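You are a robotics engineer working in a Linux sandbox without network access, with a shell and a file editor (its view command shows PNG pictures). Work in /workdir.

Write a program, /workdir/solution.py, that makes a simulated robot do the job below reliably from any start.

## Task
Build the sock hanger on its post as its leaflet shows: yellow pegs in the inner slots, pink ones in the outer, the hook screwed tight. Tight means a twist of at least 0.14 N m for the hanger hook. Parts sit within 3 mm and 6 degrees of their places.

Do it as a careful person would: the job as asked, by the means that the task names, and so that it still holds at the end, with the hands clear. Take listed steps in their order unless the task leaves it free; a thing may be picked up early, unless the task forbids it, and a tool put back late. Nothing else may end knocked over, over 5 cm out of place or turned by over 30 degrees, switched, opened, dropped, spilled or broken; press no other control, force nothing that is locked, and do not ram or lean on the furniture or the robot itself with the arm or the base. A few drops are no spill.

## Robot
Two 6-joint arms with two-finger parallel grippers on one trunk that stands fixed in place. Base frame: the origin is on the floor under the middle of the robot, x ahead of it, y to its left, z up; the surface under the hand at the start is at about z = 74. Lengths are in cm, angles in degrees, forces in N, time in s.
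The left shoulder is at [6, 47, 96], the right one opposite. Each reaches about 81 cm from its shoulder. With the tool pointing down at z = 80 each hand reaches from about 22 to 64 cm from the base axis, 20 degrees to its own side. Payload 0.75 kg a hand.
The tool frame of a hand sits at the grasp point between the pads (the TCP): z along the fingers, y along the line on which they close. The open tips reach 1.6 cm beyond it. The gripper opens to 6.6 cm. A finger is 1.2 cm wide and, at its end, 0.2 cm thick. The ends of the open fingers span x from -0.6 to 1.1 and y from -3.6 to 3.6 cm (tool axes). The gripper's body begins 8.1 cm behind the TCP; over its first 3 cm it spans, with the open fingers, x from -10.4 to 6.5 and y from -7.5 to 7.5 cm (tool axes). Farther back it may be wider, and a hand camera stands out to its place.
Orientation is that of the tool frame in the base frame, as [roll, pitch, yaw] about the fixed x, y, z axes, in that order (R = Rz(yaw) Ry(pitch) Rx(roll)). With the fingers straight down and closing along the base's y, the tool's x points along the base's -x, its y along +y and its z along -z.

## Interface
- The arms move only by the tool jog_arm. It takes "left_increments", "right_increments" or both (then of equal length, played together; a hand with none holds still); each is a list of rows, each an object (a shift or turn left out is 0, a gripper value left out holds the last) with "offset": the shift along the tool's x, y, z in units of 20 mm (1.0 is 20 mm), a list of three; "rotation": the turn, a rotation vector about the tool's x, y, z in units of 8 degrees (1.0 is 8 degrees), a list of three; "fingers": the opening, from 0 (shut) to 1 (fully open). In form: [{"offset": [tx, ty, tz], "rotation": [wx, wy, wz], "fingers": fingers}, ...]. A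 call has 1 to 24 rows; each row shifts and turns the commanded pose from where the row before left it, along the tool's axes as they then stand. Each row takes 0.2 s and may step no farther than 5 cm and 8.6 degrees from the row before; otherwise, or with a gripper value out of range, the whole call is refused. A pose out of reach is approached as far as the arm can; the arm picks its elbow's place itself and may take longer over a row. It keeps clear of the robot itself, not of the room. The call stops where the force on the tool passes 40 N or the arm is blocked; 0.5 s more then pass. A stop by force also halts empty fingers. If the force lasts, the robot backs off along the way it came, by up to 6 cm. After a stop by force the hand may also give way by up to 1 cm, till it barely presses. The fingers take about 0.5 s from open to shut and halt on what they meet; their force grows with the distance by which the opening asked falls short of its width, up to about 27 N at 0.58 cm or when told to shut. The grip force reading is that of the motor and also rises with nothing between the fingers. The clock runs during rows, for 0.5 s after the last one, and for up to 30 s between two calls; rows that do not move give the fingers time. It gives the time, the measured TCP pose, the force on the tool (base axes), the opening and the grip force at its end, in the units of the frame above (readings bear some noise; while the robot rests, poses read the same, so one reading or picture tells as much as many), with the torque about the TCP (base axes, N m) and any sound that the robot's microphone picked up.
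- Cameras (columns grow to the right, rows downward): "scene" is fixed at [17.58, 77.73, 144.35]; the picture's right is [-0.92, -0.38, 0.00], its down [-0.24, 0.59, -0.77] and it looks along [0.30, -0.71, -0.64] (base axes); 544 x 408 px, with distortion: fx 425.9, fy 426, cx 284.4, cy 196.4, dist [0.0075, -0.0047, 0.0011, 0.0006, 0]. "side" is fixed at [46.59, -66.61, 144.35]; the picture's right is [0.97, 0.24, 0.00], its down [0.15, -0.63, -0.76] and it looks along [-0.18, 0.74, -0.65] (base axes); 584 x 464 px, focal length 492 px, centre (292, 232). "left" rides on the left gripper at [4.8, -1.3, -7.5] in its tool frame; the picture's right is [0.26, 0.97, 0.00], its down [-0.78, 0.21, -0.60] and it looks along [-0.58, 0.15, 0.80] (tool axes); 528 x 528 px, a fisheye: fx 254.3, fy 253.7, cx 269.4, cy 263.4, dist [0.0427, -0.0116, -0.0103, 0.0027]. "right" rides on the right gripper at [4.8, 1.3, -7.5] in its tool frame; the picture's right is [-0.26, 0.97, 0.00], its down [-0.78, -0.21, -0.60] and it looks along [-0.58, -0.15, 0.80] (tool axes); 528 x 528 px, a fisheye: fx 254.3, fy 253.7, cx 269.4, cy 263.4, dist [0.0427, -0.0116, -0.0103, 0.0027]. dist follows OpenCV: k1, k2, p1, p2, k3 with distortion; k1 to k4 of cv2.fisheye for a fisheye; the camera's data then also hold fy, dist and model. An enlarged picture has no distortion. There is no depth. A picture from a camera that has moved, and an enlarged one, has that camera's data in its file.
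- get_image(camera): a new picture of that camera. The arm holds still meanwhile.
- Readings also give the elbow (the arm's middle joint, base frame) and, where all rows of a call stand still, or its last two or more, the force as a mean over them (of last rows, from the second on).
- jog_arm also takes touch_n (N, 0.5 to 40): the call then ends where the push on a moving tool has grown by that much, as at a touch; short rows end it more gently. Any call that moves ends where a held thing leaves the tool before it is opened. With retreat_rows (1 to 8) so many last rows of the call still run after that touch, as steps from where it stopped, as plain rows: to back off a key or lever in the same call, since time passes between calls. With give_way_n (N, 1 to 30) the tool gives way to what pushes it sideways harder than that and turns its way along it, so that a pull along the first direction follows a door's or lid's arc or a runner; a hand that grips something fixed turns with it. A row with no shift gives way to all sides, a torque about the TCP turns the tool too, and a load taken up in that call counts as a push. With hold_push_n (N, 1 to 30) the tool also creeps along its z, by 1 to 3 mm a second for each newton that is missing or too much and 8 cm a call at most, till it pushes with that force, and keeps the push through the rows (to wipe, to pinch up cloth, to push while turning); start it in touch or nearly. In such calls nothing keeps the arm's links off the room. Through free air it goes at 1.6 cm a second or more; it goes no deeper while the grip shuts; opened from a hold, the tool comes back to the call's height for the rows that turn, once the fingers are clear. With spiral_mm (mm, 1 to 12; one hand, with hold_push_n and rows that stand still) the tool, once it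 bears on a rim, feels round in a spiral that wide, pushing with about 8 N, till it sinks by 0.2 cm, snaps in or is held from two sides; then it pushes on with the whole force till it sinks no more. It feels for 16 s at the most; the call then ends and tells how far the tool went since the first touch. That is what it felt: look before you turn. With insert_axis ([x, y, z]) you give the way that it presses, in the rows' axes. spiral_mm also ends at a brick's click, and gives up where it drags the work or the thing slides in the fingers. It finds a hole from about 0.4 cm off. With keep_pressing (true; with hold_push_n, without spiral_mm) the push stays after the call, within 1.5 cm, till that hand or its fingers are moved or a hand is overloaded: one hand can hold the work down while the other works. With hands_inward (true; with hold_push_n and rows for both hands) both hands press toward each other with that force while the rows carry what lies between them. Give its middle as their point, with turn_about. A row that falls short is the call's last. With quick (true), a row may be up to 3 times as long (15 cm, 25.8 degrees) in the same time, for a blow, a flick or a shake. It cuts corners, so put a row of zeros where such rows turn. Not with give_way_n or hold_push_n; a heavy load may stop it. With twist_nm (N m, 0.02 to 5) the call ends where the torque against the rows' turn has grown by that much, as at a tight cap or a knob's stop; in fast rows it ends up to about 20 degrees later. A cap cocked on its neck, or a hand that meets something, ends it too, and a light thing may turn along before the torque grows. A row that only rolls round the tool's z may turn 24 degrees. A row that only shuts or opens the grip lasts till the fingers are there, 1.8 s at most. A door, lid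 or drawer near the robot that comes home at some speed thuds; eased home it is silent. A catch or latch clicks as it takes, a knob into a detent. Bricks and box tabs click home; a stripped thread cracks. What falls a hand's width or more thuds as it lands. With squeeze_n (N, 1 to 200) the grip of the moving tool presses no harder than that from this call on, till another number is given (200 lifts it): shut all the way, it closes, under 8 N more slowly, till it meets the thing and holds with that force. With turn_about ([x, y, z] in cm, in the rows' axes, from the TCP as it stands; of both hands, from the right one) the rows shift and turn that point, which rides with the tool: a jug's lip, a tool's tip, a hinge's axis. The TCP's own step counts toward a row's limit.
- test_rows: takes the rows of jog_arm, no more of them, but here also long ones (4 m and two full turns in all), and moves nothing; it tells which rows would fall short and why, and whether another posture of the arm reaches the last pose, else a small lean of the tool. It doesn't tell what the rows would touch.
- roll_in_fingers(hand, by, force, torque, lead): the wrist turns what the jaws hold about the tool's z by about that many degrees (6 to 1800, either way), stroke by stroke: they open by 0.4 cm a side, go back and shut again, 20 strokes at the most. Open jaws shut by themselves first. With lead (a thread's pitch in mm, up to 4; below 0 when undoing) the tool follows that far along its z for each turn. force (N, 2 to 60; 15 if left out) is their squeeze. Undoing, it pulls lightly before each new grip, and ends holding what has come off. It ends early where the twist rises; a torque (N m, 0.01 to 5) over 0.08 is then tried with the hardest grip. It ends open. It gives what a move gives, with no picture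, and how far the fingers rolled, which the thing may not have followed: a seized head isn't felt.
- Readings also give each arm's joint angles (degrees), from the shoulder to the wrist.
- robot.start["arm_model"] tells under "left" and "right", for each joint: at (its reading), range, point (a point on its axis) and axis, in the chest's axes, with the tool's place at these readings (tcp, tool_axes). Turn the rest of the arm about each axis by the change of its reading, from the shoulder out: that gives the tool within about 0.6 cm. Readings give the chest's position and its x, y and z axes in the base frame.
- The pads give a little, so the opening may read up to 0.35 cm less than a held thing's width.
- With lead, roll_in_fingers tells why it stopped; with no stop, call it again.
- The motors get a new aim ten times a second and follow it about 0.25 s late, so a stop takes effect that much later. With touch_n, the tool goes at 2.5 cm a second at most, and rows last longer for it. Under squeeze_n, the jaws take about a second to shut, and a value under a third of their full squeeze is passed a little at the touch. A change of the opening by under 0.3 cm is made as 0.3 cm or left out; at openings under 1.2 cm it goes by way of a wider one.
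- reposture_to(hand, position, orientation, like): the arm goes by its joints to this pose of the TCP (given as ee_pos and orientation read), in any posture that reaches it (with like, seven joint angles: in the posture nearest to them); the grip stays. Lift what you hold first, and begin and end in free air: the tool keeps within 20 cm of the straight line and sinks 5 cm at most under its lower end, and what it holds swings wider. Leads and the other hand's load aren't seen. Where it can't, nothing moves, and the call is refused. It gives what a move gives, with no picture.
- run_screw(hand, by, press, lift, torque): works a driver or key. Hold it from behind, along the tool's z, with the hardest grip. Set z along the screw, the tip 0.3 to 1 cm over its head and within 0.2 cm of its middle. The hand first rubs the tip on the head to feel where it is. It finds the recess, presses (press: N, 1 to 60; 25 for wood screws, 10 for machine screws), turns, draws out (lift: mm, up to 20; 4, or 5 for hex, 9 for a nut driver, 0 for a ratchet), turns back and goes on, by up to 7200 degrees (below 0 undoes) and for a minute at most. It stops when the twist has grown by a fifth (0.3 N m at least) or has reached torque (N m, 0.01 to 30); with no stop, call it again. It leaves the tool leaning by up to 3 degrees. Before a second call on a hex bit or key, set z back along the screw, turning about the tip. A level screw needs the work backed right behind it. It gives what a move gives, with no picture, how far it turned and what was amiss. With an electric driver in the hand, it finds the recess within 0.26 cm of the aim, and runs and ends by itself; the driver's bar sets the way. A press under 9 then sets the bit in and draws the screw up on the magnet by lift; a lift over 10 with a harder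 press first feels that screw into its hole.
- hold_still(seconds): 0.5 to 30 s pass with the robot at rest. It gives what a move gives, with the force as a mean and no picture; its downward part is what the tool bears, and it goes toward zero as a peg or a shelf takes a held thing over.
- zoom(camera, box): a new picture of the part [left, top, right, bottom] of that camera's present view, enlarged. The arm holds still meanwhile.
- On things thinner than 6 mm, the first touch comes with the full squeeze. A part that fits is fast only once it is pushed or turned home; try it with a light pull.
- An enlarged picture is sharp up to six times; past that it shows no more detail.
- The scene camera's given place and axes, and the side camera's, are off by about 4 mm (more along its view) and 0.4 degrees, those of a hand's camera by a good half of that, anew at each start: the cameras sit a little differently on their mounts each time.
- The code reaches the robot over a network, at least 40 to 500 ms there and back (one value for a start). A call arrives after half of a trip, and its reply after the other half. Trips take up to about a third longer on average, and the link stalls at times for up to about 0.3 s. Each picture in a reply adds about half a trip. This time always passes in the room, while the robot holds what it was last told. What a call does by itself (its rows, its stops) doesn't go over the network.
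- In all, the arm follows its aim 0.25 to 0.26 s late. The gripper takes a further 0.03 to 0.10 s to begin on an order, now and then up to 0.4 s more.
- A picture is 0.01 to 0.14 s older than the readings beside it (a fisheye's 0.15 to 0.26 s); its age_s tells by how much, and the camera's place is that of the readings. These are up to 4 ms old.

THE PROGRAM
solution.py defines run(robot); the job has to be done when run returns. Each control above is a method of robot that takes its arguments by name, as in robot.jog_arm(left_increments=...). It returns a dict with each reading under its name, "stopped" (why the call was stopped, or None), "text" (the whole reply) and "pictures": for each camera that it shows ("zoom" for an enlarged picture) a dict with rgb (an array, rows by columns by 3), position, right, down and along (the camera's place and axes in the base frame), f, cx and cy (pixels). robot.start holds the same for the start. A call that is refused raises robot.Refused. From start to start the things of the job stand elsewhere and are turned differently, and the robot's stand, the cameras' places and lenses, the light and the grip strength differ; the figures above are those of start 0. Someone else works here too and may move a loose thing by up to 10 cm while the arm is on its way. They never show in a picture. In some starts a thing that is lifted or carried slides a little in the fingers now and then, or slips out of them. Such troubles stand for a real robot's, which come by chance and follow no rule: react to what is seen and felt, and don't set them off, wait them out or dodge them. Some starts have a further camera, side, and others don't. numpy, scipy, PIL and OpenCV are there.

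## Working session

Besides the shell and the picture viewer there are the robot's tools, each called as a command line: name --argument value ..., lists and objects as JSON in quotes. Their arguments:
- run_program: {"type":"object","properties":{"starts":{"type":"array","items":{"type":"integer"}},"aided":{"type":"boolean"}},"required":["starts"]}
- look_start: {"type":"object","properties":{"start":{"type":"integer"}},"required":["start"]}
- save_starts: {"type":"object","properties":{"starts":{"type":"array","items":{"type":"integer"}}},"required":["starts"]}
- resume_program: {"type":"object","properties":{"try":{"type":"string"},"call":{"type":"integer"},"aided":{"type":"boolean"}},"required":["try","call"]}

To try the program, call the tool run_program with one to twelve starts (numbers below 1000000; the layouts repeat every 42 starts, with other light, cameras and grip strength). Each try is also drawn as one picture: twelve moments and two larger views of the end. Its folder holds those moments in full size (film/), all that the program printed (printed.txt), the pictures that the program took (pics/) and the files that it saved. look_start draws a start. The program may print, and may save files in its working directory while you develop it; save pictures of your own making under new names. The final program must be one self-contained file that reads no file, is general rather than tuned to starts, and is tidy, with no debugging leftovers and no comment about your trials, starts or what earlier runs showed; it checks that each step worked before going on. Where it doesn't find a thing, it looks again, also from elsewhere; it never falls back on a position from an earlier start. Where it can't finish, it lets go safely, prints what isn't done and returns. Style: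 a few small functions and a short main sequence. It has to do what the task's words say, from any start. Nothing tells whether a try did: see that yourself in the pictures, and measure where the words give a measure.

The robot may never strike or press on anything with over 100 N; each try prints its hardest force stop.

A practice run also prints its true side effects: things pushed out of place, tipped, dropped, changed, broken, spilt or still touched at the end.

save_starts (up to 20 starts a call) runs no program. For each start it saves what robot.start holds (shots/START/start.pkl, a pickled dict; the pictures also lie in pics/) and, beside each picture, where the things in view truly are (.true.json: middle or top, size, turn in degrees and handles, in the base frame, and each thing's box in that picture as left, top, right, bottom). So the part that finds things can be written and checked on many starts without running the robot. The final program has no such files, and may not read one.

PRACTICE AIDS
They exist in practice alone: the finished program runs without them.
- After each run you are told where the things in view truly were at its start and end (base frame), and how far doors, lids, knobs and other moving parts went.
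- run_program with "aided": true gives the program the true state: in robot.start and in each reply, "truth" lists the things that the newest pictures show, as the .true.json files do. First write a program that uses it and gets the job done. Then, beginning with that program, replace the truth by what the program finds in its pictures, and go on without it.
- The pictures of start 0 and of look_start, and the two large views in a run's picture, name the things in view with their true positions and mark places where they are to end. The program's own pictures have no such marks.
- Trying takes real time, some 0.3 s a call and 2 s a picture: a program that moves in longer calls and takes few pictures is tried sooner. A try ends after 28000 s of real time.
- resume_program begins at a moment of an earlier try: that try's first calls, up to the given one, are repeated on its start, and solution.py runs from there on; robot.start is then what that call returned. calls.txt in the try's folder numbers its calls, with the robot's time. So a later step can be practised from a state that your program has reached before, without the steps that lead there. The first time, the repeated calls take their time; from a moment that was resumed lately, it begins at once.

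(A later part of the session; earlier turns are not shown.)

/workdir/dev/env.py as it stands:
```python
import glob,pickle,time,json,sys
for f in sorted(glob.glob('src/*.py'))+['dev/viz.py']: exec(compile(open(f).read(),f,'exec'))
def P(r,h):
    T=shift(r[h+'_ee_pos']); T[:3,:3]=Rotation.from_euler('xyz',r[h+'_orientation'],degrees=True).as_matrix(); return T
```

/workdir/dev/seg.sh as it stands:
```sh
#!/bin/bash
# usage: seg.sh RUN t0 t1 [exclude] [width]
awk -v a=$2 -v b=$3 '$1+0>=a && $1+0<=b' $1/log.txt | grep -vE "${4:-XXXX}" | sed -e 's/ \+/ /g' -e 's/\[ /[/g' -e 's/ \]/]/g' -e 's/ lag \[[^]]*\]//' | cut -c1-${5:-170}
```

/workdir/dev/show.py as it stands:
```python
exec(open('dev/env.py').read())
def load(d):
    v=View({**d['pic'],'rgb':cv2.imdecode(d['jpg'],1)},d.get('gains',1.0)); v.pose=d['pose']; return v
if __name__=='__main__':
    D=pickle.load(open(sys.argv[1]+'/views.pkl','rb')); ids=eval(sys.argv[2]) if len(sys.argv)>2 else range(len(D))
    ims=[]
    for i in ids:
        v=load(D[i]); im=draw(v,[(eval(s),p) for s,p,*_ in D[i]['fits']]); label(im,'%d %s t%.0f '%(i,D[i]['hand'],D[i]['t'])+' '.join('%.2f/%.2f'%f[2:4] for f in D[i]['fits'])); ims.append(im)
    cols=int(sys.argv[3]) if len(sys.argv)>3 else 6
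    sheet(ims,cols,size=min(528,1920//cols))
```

```bash
cd /workdir; dev/seg.sh runs/043_start221 340 760 "LOOK|YAW| [lr] [0-9]+ (q|\{)|TEXT" 190 2>&1 | head -100
```

```text
 342.6 l 1 q [-43. 34. 69. -0. 61. 2.] p [47.27 8.33 91.27] err [-0.09 0.16 -0.19] F [2.6, -3.2, -1.2] [-0.08, -0.06, 0.0] w 3.8 
 345.3 l 9 q [-62. -3. 135. 37. 45. -99.] p [27.35 24.96 88.05] err [0.06 -0.15 0.18] F [1.2, -3.0, -1.2] [0.08, 0.05, 0.09] w 3.8 
 346.8 l 4 q [-60. 11. 132. 44. 37. -107.] p [29.27 22.73 82.69] err [-0.14 -0.07 -0.07] F [-2.5, 2.1, 1.9] [0.12, 0.04, 0.04] w 3.8 
 346.8 locate ARM n 27 m 0.69 s 1.00 mid [37.27 23.96 75.27] moved [-0.15 -0.37 -1.64] [-0.2 -0.9 -0.4] 
 350.8 l 8 q [-58. 21. 131. 57. 30. -120.] p [30.78 22.62 77.69] err [0.07 -0.15 -0.18] F [-2.4, 1.8, 2.1] [0.13, 0.04, 0.08] w 3.8 
 352.1 l 3 q [-58. 20. 131. 57. 30. -120.] p [30.83 22.55 77.81] err [0.12 -0.22 -0.06] F [1.3, -1.0, -2.7] [-0.09, -0.01, -0.04] w 3.8 
 353.5 l 3 q [-58. 20. 132. 57. 30. -120.] p [30.73 22.93 77.79] err [0.02 0.16 -0.08] F [1.4, -0.6, -3.0] [-0.07, 0.02, -0.08] w 3.8 
 353.5 locate ARM n 15 m 0.70 s 1.00 mid [37.05 23.9 75.23] moved [-0.22 -0.05 -0.04] [0.5 -1.4 -0.] 
 356.5 l 4 q [-58. 24. 131. 64. 30. -127.] p [31.16 22.93 76.17] err [0.03 0.1 -0.16] F [-1.3, 2.2, 1.7] [0.07, -0.08, 0.08] w 3.8 
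 357.6 l 1 q [-58. 24. 131. 63. 30. -127.] p [31.17 22.9 76.17] err [0.04 0.07 -0.16] F [-1.7, 1.5, 1.5] [0.12, -0.07, 0.04] w 2.13 
 359.8 l 7 q [-59. 16. 131. 53. 34. -114.] p [31.23 22.78 80.52] err [0.1 -0.04 0.19] F [0.5, -1.5, -4.0] [-0.12, 0.06, -0.1] w 2.13 
 359.8 locate ARM n 27 m 0.65 s 0.91 mid [37.1 23.8 79.64] moved [-0.05 -0.09 0.2] [0.8 -0. -0.6] 
 362.3 l 4 q [-52. 15. 125. 47. 35. -101.] p [35.29 22.92 82.34] err [-0.18 0.1 0.] F [0.6, -0.5, -3.6] [-0.12, 0.03, -0.04] w 2.13 
 362.3 STEP pick_up None cpu 3.2
 362.3 STEP choose ARM [41.2 23.9 81.4] | l tip[2.6 0. 0.1] z[0.3 -0. -1.] x[-1. -0. -0.3] w2.2 | cost 0.1 seat [55.7 -0.6 84.1] entry [-1. 1. 0.] cpu 0.2
 363.8 l 2 q [-55. 14. 122. 42. 39. -98.] p [34.6 20.82 84.47] err [-0.08 -0.02 0.03] F [0.0, 0.1, -3.5] [-0.08, -0.02, -0.08] w 2.13 
 365.1 l 3 q [-55. 3. 123. 36. 47. -89.] p [33.63 22.49 90.11] err [-0.21 -0.03 -0.02] F [1.3, -2.1, -2.3] [-0.07, 0.02, -0.07] w 2.13 
 368.2 l 11 q [-34. 24. 74. -20. 62. 16.] p [47.88 11.52 98.9] err [-0.28 0.08 0.08] F [-4.6, 2.1, -1.5] [-0.01, -0.08, 0.06] w 2.13 
 369.5 l 3 q [-39. 33. 63. -18. 62. 10.] p [47.92 5.86 96.93] err [-0.4 0.03 0.24] F [-3.6, 3.4, -0.7] [0.05, 0.14, -0.03] w 2.13 
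 371.2 l 5 q [-37. 42. 55. -19. 61. 13.] p [51.69 5.14 92.33] err [-0.18 -0.06 0.43] F [-5.0, 3.8, 0.2] [0.09, 0.09, -0.06] w 2.13 
 372.6 l 3 q [-37. 43. 56. -19. 61. 13.] p [51.78 5.13 92.04] err [-0.1 -0.07 0.14] F [-4.5, 3.2, -0.3] [0.13, 0.1, -0.03] w 2.09 
 372.6 locate ARM n 27 m 0.62 s 0.91 mid [55.49 0.57 90.77] moved [-0.03 0.02 0.] [0.2 -0.2 0.1] 
 372.6 locate HUB n 15 m 0.82 s 0.76 mid [50.09 5.29 84.75] moved [0.02 -0.02 0.02] [-1.8 -1.8 0.1] 
 376.7 l 6 q [-38. 44. 59. -21. 54. 15.] p [51.93 4.18 89.54] err [-0.01 -0. 0.15] F [1.5, 0.1, 1.2] [0.14, 0.08, -0.01] w 2.09 
 378.0 l 3 q [-38. 44. 59. -21. 54. 15.] p [51.89 4.05 89.22] err [-0.04 -0.12 -0.18] F [2.0, -0.7, 1.3] [0.07, 0.13, -0.03] w 2.09 
 378.0 locate ARM n 15 m 0.64 s 0.90 mid [55.65 -0.52 88.14] moved [-0.04 0.04 -0.03] [0.1 -0. 0.] 
 378.0 locate HUB n 15 m 0.82 s 0.70 mid [50.1 5.33 84.72] moved [0.01 0.04 -0.03] [-1.6 -1.4 -0.] 
 378.0 FIT past [-0.45 -0.51] h 0.54 rot [-13. -9.6 -0.] F [2.0, -0.7, 1.3] goal [50.1 5.32 84.62] [-0.1 -2.2 -0.]
 381.5 l 6 q [-38. 46. 59. -22. 53. 16.] p [51.78 3.91 87.46] err [-0.23 -0.26 -0.2] F [-4.1, 2.5, -0.9] [-0.05, -0.08, 0.04] w 2.09 
 383.5 l 6 q [-37. 45. 61. -23. 52. 17.] p [51.73 4.63 87.26] err [-0.29 -0.32 -0.39] F [6.7, -4.6, -1.9] [0.09, 0.14, -0.05] w 2.09 
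 383.5 locate ARM n 15 m 0.66 s 0.80 mid [55.45 0.06 86.12] moved [-0.05 0.07 0.] [0.1 0.1 0.] 
 383.5 locate HUB n 15 m 0.81 s 0.61 mid [50.09 5.32 84.75] moved [-0.01 -0. 0.03] [-1.9 -1.9 0.1] 
 383.5 FIT past [0.23 -0.28] h -1.40 rot [-13.9 -8.1 -0.] F [6.7, -4.6, -1.9] goal [50.1 5.32 84.65] [0. -2.7 0.1]
 388.9 l 15 q [-43. 52. 46. -2. 65. 3.] p [51.7 3.51 86.95] err [-0.11 -0.19 0.09] F [-3.1, 3.7, -0.3] [-0.02, 0.01, -0.04] w 2.09 
 388.9 locate ARM n 15 m 0.70 s 0.81 mid [55.63 -0.59 84.92] moved [-0. 0.07 -0.04] [0.1 0. 0.] 
 388.9 locate HUB n 15 m 0.80 s 0.62 mid [50.13 5.3 84.76] moved [0.03 -0.02 0.01] [-1.7 -1.7 0.1] 
 388.9 FIT past [0.01 -0.15] h -1.64 rot [-0.3 -0.7 0.] F [-3.1, 3.7, -0.3] goal [50.13 5.3 84.66] [0.1 -2.4 0.1]
 388.9 STEP enter True cpu 1.8
 392.1 l 5 q [-43. 53. 45. -2. 65. 3.] p [51.88 3.36 86.5] err [0.01 -0.18 0.52] F [-3.6, 2.5, 3.6] [0.12, 0.13, -0.01] w 2.09 
 392.1 locate ARM n 15 m 0.70 s 0.80 mid [56.03 -0.98 84.48] moved [0.19 -0.17 -0.01] [0.5 0.4 0.1] 
 392.1 locate HUB n 15 m 0.79 s 0.61 mid [50.33 5.1 84.7] moved [0.2 -0.19 -0.06] [0.3 0.4 0.] 
 392.1 FIT past [-0.33 -0.14] h -1.92 rot [-0.2 -3. 0.2] F [-3.6, 2.5, 3.6] goal [50.33 5.1 84.6] [-0.1 0.5 0.]
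 392.1 STEP push True cpu 0.9
 394.8 l 1 q [-43. 53. 45. -3. 65. 3.] p [51.79 3.12 86.58] err [-0.08 -0.24 0.08] F [-1.0, 2.1, -2.0] [-0.01, -0.09, -0.02] w 2.09 
 395.9 l 1 q [-43. 52. 45. -3. 64. 3.] p [51.8 3.03 86.76] err [-0.08 -0.33 0.26] F [5.1, -4.2, 0.4] [0.08, 0.07, -0.02] w 3.8 
 398.3 l 8 q [-43. 46. 48. -4. 68. 4.] p [50.49 3.94 91.19] err [-0.33 -0.34 -0.31] F [6.0, -5.7, -0.3] [-0.03, -0.12, -0.03] w 3.8 
 398.3 locate HUB n 15 m 0.77 s 0.67 mid [50.11 5.31 84.73] moved [-0.22 0.21 0.03] [-1.7 -2. 0.1] 
 401.9 l 7 q [-43. 43. 44. -0. 83. -30.] p [48.62 7.29 96.09] err [-0.19 -0.19 0.05] F [3.3, -3.3, -1.3] [-0.09, -0.04, 0.03] w 3.8 
 401.9 locate HUB n 15 m 0.81 s 0.67 mid [50.07 5.25 84.75] moved [-0.04 -0.06 0.02] [-1.6 -1.7 -0.] 
 405.1 l 5 q [-48. 31. 68. 9. 63. -58.] p [45.97 6.96 95.24] err [-0.23 -0.14 0.07] F [5.7, -4.7, 1.8] [0.07, 0.1, 0.01] w 3.8 
 405.1 locate HUB n 15 m 0.81 s 0.68 mid [50.08 5.26 84.7] moved [0.01 0.01 -0.05] [-1.8 -1.9 0.1] 
 405.1 STEP inspect None cpu 2.3
 405.1 STEP insert TROUBLE the arm didn't stay in its place
 411.1 l 13 q [-19. -18. 101. -1. 95. 1.] p [31.38 37.72 110.44] err [-0.17 0.02 -0.16] F [2.3, -1.0, 1.7] [0.04, -0.13, 0.01] w 3.8 
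 412.1 r 1 q [20. -19. 101. 0. 95. 0.] p [31.15 -37.86 110.6] err [-0.4 -0.16 0.] F [0.3, -0.3, 0.7] [-0.01, 0.01, -0.02] w 1.03 
 415.5 r 13 q [45. 39. 52. -8. 71. 83.] p [50.12 -6.45 96.51] err [-0.05 0.09 0.3] F [-4.6, -4.6, -1.0] [-0.07, 0.12, 0.0] w 1.03 
 415.5 IDENT 93 ARM m 0.81 s 0.90 [51.92 -1.79 75.81] tilt 90 OK true (array([0.02, -0.99, -0.19]), 90) cpu 5.8
 415.5 STEP survey None cpu 7.3
 415.5 STEP recover None cpu 7.3
 415.5 STEP choose ARM [51.9 -1.8 76.4] | r tip[12.8 0.4 0.4] z[-0.7 0.7 -0.3] x[-0.7 -0.7 -0.3] w2.2 > l tip[2.6 0. 0.4] z[0.5 0. -0.9] x[-0.9 0. -0.5] w2.2 | cost 0.0 seat [55.7 -0.6 84.1]
 427.4 r 1 q [45. 39. 51. -8. 70. 83.] p [50.3 -6.3 96.58] err [0.13 0.24 0.36] F [-0.1, 0.9, 0.7] [-0.07, 0.1, -0.01] w 3.84 
 434.9 r 30 q [66. 51. 71. -59. 54. -77.] p [42.51 -0.12 80.4] err [0.26 0.2 0.37] F [0.0, 1.0, 0.6] [-0.08, 0.02, -0.14] w 3.84 
 434.9 locate ARM n 15 m 0.77 s 1.00 mid [51.78 -1.74 75.9] moved [-0.14 0.05 -0.52] [1. 1.7 0.5] 
 438.3 r 6 q [62. 55. 68. -57. 50. -79.] p [44.99 -0.37 77.78] err [0.28 0.15 0.39] F [-3.0, -4.7, 1.6] [-0.01, -0.01, -0.01] w 3.84 
 439.7 r 3 q [62. 55. 68. -58. 50. -78.] p [45.09 -0.4 77.66] err [0.38 0.12 0.27] F [1.1, -0.1, 1.4] [0.05, 0.03, 0.04] w 3.84 
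 441.0 r 3 q [63. 56. 68. -57. 50. -79.] p [44.75 -0.42 77.35] err [0.04 0.09 -0.04] F [0.2, 1.5, 0.1] [0.08, 0.02, 0.12] w 3.84 
 441.0 locate ARM n 15 m 0.75 s 1.00 mid [51.78 -1.72 75.91] moved [-0.01 0.02 0.02] [-0.1 0.1 -0.] 
 443.8 r 4 q [62. 58. 66. -57. 50. -80.] p [45.74 -0.41 76.45] err [-0.03 0.12 0.09] F [-2.5, -4.2, 2.2] [-0.09, -0.03, -0.07] w 3.84 
 444.9 r 1 q [62. 58. 65. -57. 50. -80.] p [45.85 -0.46 76.38] err [0.08 0.07 0.02] F [-1.6, -1.8, 0.7] [-0.05, 0.04, -0.11] w 0.91 
 447.1 r 7 q [62. 53. 67. -54. 52. -84.] p [45.62 -0.68 79.95] err [-0.16 -0.15 -0.41] F [2.3, 4.0, -3.3] [0.07, 0.02, 0.07] w 0.91 
 447.1 locate ARM n 27 m 0.72 s 0.91 mid [51.96 0.07 79.46] moved [0.34 1.95 0.01] [0. -0.2 22.1] 
 447.1 STEP pick_up None cpu 2.7
 447.1 STEP choose ARM [52.1 0.1 79.5] | r tip[13.2 0.5 0.5] z[-0.7 0.7 0.] x[-0.7 -0.7 -0.] w2.2 > l tip[2.6 0. 0.4] z[0.5 0. -0.9] x[-0.9 0. -0.5] w2.2 | cost 0.1 seat [55.7 -0.6 84.1] ent
 449.9 r 3 q [63. 43. 76. -54. 53. -85.] p [43.54 -2.29 85.51] err [0.04 -0.07 -0.14] F [2.3, 5.1, -2.6] [0.08, -0.01, 0.08] w 0.91 
 452.2 r 8 q [58. 31. 62. -38. 63. -72.] p [46.38 -2.82 102.02] err [-0.04 0.09 -0.05] F [1.1, 0.4, -2.1] [0.03, -0.02, 0.02] w 0.91 
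 457.4 r 22 q [10. 35. 37. 59. 94. -1.] p [54.93 -21.1 115.49] err [0.32 -0.21 -0.33] F [3.1, 1.0, 1.9] [-0.09, 0.0, 0.01] w 0.91 
 459.3 r 6 q [16. 46. 48. 72. 83. -6.] p [56.53 -13.31 104.37] err [-0.02 0.05 0.21] F [0.5, 0.3, 0.6] [-0.07, 0.04, 0.12] w 0.91 
 460.7 r 3 q [14. 46. 61. 74. 81. -18.] p [55.59 -14.87 98.19] err [0.12 0.09 -0.29] F [7.8, 1.9, -1.5] [0.0, 0.03, 0.1] w 0.91 
 462.4 r 5 q [12. 39. 80. 76. 80. -32.] p [51.41 -17.93 95.16] err [-0.03 0.19 -0.18] F [5.5, 1.6, -2.6] [0.03, -0.02, 0.03] w 0.91 
 462.4 locate ARM n 27 m 0.59 s 0.90 mid [46.63 -14.28 92.42] moved [0.04 0.19 -0.04] [0.3 0.1 1.1] 
 464.8 l 1 q [-19. -19. 101. -1. 95. 1.] p [31.15 37.84 110.43] err [-0.4 0.14 -0.17] F [0.2, 0.0, 0.7] [0.02, 0.0, 0.0] w 3.8 
 469.1 l 18 q [-64. 32. 71. 26. 35. -49.] p [38.39 -8.37 97.48] err [-0.4 -0.29 0.74] F [-0.2, 2.7, 0.3] [0.13, 0.02, 0.07] w 3.8 
 469.1 locate ARM n 15 m 0.71 s 0.93 mid [46.45 -14.49 92.45] moved [-0.2 -0.16 0.05] [2.8 -1.7 -0.6] 
 472.6 l 6 q [-64. 39. 63. 27. 37. -47.] p [39.99 -10.14 95.15] err [-0.41 -0.14 0.77] F [-2.8, 5.9, -0.4] [-0.17, 0.01, -0.02] w 3.8 
 473.9 l 3 q [-64. 40. 62. 27. 38. -46.] p [40.26 -10.14 94.62] err [-0.14 -0.13 0.23] F [-2.2, 6.1, 0.2] [-0.04, -0.03, -0.05] w 3.8 
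 475.3 l 3 q [-64. 40. 62. 27. 38. -46.] p [40.34 -10.07 94.48] err [-0.06 -0.07 0.1] F [-2.1, 3.0, -0.2] [-0.05, -0.07, -0.04] w 3.8 
 475.3 locate ARM n 15 m 0.73 s 0.90 mid [46.68 -14.72 92.52] moved [0.23 -0.23 0.06] [-3. 0.9 -1.] 
 478.4 l 4 q [-62. 42. 61. 24. 33. -44.] p [41.56 -10.83 93.44] err [0.06 -0.03 0.18] F [-3.3, 5.5, 0.4] [0.11, 0.04, 0.06] w 3.8 
 479.8 l 1 q [-62. 43. 61. 22. 33. -43.] p [41.47 -10.98 93.44] err [-0.04 -0.18 0.18] F [-2.8, 4.6, 0.7] [0.12, 0.05, 0.03] w 2.13 
 480.7 r 1 q [12. 39. 80. 76. 80. -32.] p [51.46 -17.99 95.24] err [0.05 -0.07 0.08] F [-2.2, -1.5, 2.6] [-0.05, -0.05, 0.14] w 0.91 
 481.9 r 1 q [12. 39. 81. 76. 80. -31.] p [51.45 -17.97 95.15] err [0.04 -0.05 -0.02] F [-2.4, -0.1, 1.1] [-0.04, -0.01, -0.05] w 3.84 
 484.2 r 8 q [6. 38. 80. 73. 85. -30.] p [52.19 -22.59 96.39] err [-0.04 0.1 -0.22] F [0.7, -0.5, -3.1] [-0.02, -0.04, -0.14] w 3.84 
 487.4 r 12 q [19. -18. 100. 1. 95. -1.] p [31.53 -37.85 110.5] err [-0.02 -0.15 -0.1] F [2.6, 1.3, 1.4] [0.12, -0.11, 0.03] w 3.84 
 487.4 locate ARM n 15 m 0.74 s 0.89 mid [46.77 -14.82 92.47] moved [0.04 0.15 -0.11] [0.2 0.5 1.2] 
 487.4 STEP hand_over None cpu 4.3
 487.4 STEP choose ARM [46.8 -14.9 92.5] | l tip[2.6 -0. 0.5] z[0.5 -0. -0.9] x[-0.9 0. -0.5] w2.2 | cost 0.0 seat [55.7 -0.6 84.1] entry [-1. -1. 0.] cpu 0.3
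 491.1 l 9 q [-48. 32. 81. 22. 29. -12.] p [49.63 4.14 91.67] err [0.05 0.07 -0.21] F [4.3, -4.8, 0.0] [0.13, 0.06, 0.03] w 2.13 
 491.1 locate ARM n 15 m 0.71 s 0.89 mid [54.34 -0.12 90.12] moved [-0.01 0.03 -0.02] [0.1 0. -0.] 
 491.1 locate HUB n 15 m 0.82 s 0.78 mid [50.11 5.33 84.69] moved [0.03 0.07 -0.01] [-1.2 -2.2 0.5] 
 494.5 l 6 q [-48. 35. 81. 29. 25. -19.] p [50.68 3.63 89.67] err [-0.08 -0.12 0.17] F [-0.2, -0.5, 0.8] [0.08, 0.08, 0.08] w 2.13 
```

```bash
cd /workdir; grep -E "IDENT.*ARM|FLIPPED|STEP (choose|insert|truth)|LOOK" runs/043_start221/log.txt | awk '$1<760' | grep -B1 -E "IDENT|FLIPPED|choose|insert" | grep -v "^--" | cut -c1-170 | head -70; awk '$1>=340 && $1<=660' runs/043_start221/log.txt | grep -A1 LOOK | grep -B1 "locate ARM" | grep -v "^--" | paste - - | awk '{print $1,$3,$4,$13,$15}' | tr '\n' ';'
```

```text
  86.5 LOOK 15 left call 37
  86.5 IDENT 15 ARM m 0.84 s 0.65 [41.93 31.71 77.1 ] tilt 3 NONE true (array([ 0.43, -0.69,  0.3 ]), 0) cpu 4.5
  86.5 LOOK 16 left call 38
  86.5 IDENT 16 ARM m 0.82 s 0.82 [53.73 22.04 75.56] tilt 9 OK true (array([ 0.23, -0.96,  0.06]), 9) cpu 6.3
  86.5 LOOK 17 left call 39
  86.5 IDENT 17 ARM m 0.25 s 1.00 [45.94 23.41 78.03] tilt 77 NONE true (array([-7.56,  0.41,  2.53]), 9) cpu 1.0
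  86.5 LOOK 18 left call 40
  86.5 IDENT 18 ARM m 0.64 s 0.83 [57.01 35.13 77.05] tilt 167 NONE true (array([-4.29, -0.87,  0.65]), 180) cpu 1.5
 133.8 LOOK 28 left call 56
 133.8 IDENT 28 ARM m 0.68 s 0.87 [41.96 31.6  77.05] tilt 3 OK true (array([ 0.46, -0.8 ,  0.25]), 0) cpu 5.7
 133.8 LOOK 29 left call 57
 133.8 IDENT 29 ARM m 0.83 s 0.77 [61.87 34.89 74.47] tilt 3 NONE true (array([ 0.57, -1.11, -1.93]), 180) cpu 4.7
 133.8 LOOK 30 left call 58
 133.8 IDENT 30 ARM m 0.76 s 0.72 [36.79 23.86 75.05] tilt 12 NONE true (array([ 0.09, -0.64, -0.05]), 13) cpu 4.2
 133.8 LOOK 31 left call 59
 133.8 IDENT 31 ARM m 0.82 s 0.59 [62.07 34.82 75.88] tilt 16 NONE true (array([ 0.77, -1.18, -0.52]), 180) cpu 1.6
 155.2 LOOK 33 left call 63
 155.2 IDENT 33 ARM m 0.79 s 0.98 [62.16 35.11 76.09] tilt 178 OK true (array([ 0.86, -0.89, -0.31]), 180) cpu 4.6
 155.2 LOOK 34 left call 64
 155.2 IDENT 34 ARM m 0.66 s 0.86 [37.61 24.12 75.24] tilt 11 OK true (array([ 0.91, -0.38,  0.14]), 13) cpu 5.5
 229.4 LOOK 50 right call 107
 229.4 STEP choose HOOK [ 41.6 -23.2  77.6] | r tip[ 0.4 -0.   1.5] z[ 0.9 -0.  -0.5] x[-0.5  0.  -0.9] w2.7 | cost 0.1 seat [ 38.7 -18.6  80. ] entry [-1. -0. -0.] cpu 2
 247.7 LOOK 53 right call 116
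 247.7 STEP choose HOOK [ 41.6 -23.2  81.6] | r tip[0.6 0.  1.4] z[ 0.9  0.  -0.5] x[-0.5 -0.  -0.9] w2.7 | cost 0.0 seat [ 38.7 -18.6  80. ] entry [-1. -0. -0.] cpu 2.1
 271.3 LOOK 55 right call 127
 271.3 STEP choose ARM [53.7 22.  75.6] | l tip[2.6 0.  0.3] z[-0.3  0.  -1. ] x[ 1.   0.  -0.3] w2.2 | cost 2.5 seat [44.6 11.  84.1] entry [ 1. -1.  0.] cpu 7.0
 302.3 LOOK 58 left call 139
 302.3 STEP choose ARM [53.8 22.1 79.3] | l tip[2.5 0.  0.4] z[-0.3  0.  -1. ] x[ 1.   0.  -0.3] w2.2 | cost 2.5 seat [44.6 11.  84.1] entry [1. 1. 0.] cpu 0.3
 337.3 LOOK 72 left call 166
 337.3 STEP insert None cpu 4.8
 337.3 STEP truth [('hanger arm', [44.3, 11.9, 83.4], 6)]
 337.3 STEP choose ARM [37.4 24.3 76.9] | l tip[2.6 0.  0.3] z[ 0.3  0.  -1. ] x[-1.   0.  -0.3] w2.2 | cost 0.1 seat [55.7 -0.6 84.1] entry [-1. -1.  0.] cpu 2.9
 359.8 LOOK 75 left call 178
 362.3 STEP choose ARM [41.2 23.9 81.4] | l tip[2.6 0.  0.1] z[ 0.3 -0.  -1. ] x[-1.  -0.  -0.3] w2.2 | cost 0.1 seat [55.7 -0.6 84.1] entry [-1.  1.  0.] cpu 0.2
 405.1 LOOK 91 left call 212
 405.1 STEP insert TROUBLE the arm didn't stay in its place
 415.5 LOOK 93 right call 218
 415.5 IDENT 93 ARM m 0.81 s 0.90 [51.92 -1.79 75.81] tilt 90 OK true (array([ 0.02, -0.99, -0.19]), 90) cpu 5.8
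 415.5 STEP choose ARM [51.9 -1.8 76.4] | r tip[12.8  0.4  0.4] z[-0.7  0.7 -0.3] x[-0.7 -0.7 -0.3] w2.2 > l tip[2.6 0.  0.4] z[ 0.5  0.  -0.9] x[-0.9  0.  -0.5] w2.2 | c
 447.1 LOOK 96 right call 230
 447.1 STEP choose ARM [52.1  0.1 79.5] | r tip[13.2  0.5  0.5] z[-0.7  0.7  0. ] x[-0.7 -0.7 -0. ] w2.2 > l tip[2.6 0.  0.4] z[ 0.5  0.  -0.9] x[-0.9  0.  -0.5] w2.2 | c
 487.4 LOOK 100 left call 251
 487.4 STEP choose ARM [ 46.8 -14.9  92.5] | l tip[ 2.6 -0.   0.5] z[ 0.5 -0.  -0.9] x[-0.9  0.  -0.5] w2.2 | cost 0.0 seat [55.7 -0.6 84.1] entry [-1. -1.  0.] cpu 0.3
 514.7 LOOK 112 left call 273
 514.7 STEP insert None cpu 4.1
 514.7 STEP truth [('hanger arm', [56.0, 0.2, 83.8], 3)]
 514.7 STEP choose ARM [41.9 31.7 77.1] | l tip[10.2  0.  -0.1] z[-0.5  0.  -0.9] x[ 0.9  0.  -0.5] w2.2 > r tip[3.3 0.  0.6] z[ 0.7  0.  -0.7] x[-0.7  0.  -0.7] w2.2 | c
 540.4 LOOK 115 left call 289
 540.4 STEP choose ARM [41.9 31.5 81. ] | l tip[10.2 -0.  -0.2] z[-0.5  0.  -0.9] x[ 0.9  0.  -0.5] w2.2 > r tip[3.3 0.  0.6] z[ 0.7  0.  -0.7] x[-0.7  0.  -0.7] w2.2 | c
 560.8 LOOK 118 right call 299
 560.8 STEP FLIPPED view 118
 560.8 LOOK 119 left call 301
 560.8 STEP choose ARM [39.3 -5.3 95.2] | l tip[10.8  0.   1.2] z[-0.5 -0.   0.9] x[ 0.9 -0.   0.5] w2.2 > r tip[2.6 0.  0.4] z[-0.5  0.  -0.9] x[ 0.9  0.  -0.5] w2.2 | c
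 603.5 LOOK 123 right call 320
 603.5 STEP choose ARM [ 38.3 -14.3  93.9] | r tip[2.7 0.  0.6] z[-0.5 -0.  -0.9] x[ 0.9 -0.  -0.5] w2.2 | cost 2.6 seat [44.3 -0.5 84.1] entry [1. 1. 0.] cpu 0.1
 645.3 LOOK 139 right call 349
 645.3 STEP insert TROUBLE the arm didn't stay in its place
 654.3 LOOK 141 right call 354
 654.3 IDENT 141 ARM m 0.50 s 0.90 [44.61  0.47 80.33] tilt 38 NONE true (array([ 0.71, -0.23, -0.77]), 130) cpu 0.8
 664.8 LOOK 143 left call 359
 664.8 IDENT 143 ARM m 0.45 s 0.61 [47.96  0.39 78.33] tilt 14 NONE true (array([ 4.06, -0.31, -2.77]), 130) cpu 0.9
 664.8 LOOK 144 left call 360
 664.8 IDENT 144 ARM m 0.45 s 0.61 [48.11  0.57 78.65] tilt 12 NONE true (array([ 4.21, -0.13, -2.45]), 130) cpu 1.0
 671.6 LOOK 146 left call 364
 671.6 IDENT 146 ARM m 0.63 s 0.84 [29.14  8.34 84.  ] tilt 4 NONE true (array([-15.16,  -3.76,   0.2 ]), 3) cpu 1.0
 671.6 LOOK 147 left call 365
 671.6 IDENT 147 ARM m 0.71 s 0.65 [43.93 -0.1  81.02] tilt 130 NONE true (array([ 0.03, -0.8 , -0.08]), 130) cpu 1.0
 687.5 LOOK 150 right call 373
 687.5 STEP FLIPPED view 150
 687.5 IDENT 150 ARM m 0.77 s 0.86 [44.01  0.04 81.23] tilt 129 OK true (array([ 0.11, -0.66,  0.13]), 130) cpu 1.2
346.8 73 left 0.69 1.00;353.5 74 left 0.70 1.00;359.8 75 left 0.65 0.91;372.6 76 left 0.62 0.91;378.0 78 left 0.64 0.90;383.5 80 left 0.66 0.80;388.9 82 left 0.70 0.81;392.1 84 left 0.70 0.80;434.9 94 right 0.77 1.00;441.0 95 right 0.75 1.00;447.1 96 right 0.72 0.91;462.4 97 right 0.59 0.90;469.1 98 left 0.71 0.93;475.3 99 left 0.73 0.90;487.4 100 left 0.74 0.89;491.1 101 left 0.71 0.89;495.9 103 left 0.69 0.88;501.0 105 left 0.67 0.80;505.9 107 left 0.74 0.77;509.1 109 left 0.76 0.72;523.5 113 left 0.69 1.00;530.6 114 left 0.70 1.00;540.4 115 left 0.58 0.86;551.4 116 left 0.69 0.91;557.3 117 right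 0.52 0.89;560.8 118 right 0.58 0.84;560.8 119 left 0.60 0.88;575.9 120 left 0.58 0.86;581.8 121 right 0.63 0.70;586.7 122 right 0.68 0.60;603.5 123 right 0.59 0.54;610.0 124 right 0.73 0.54;615.0 126 right 0.72 0.53;620.4 128 right 0.72 0.53;625.2 130 right 0.66 0.53;628.2 132 right 0.68 0.51;
```

```bash
cd /workdir; python dev/show.py runs/043_start221 "[30,34,73,74,75,76,15,28,113,114,115,116,117,118,119,120,121,122,123,124]" 5
```

```text
(no output)
```

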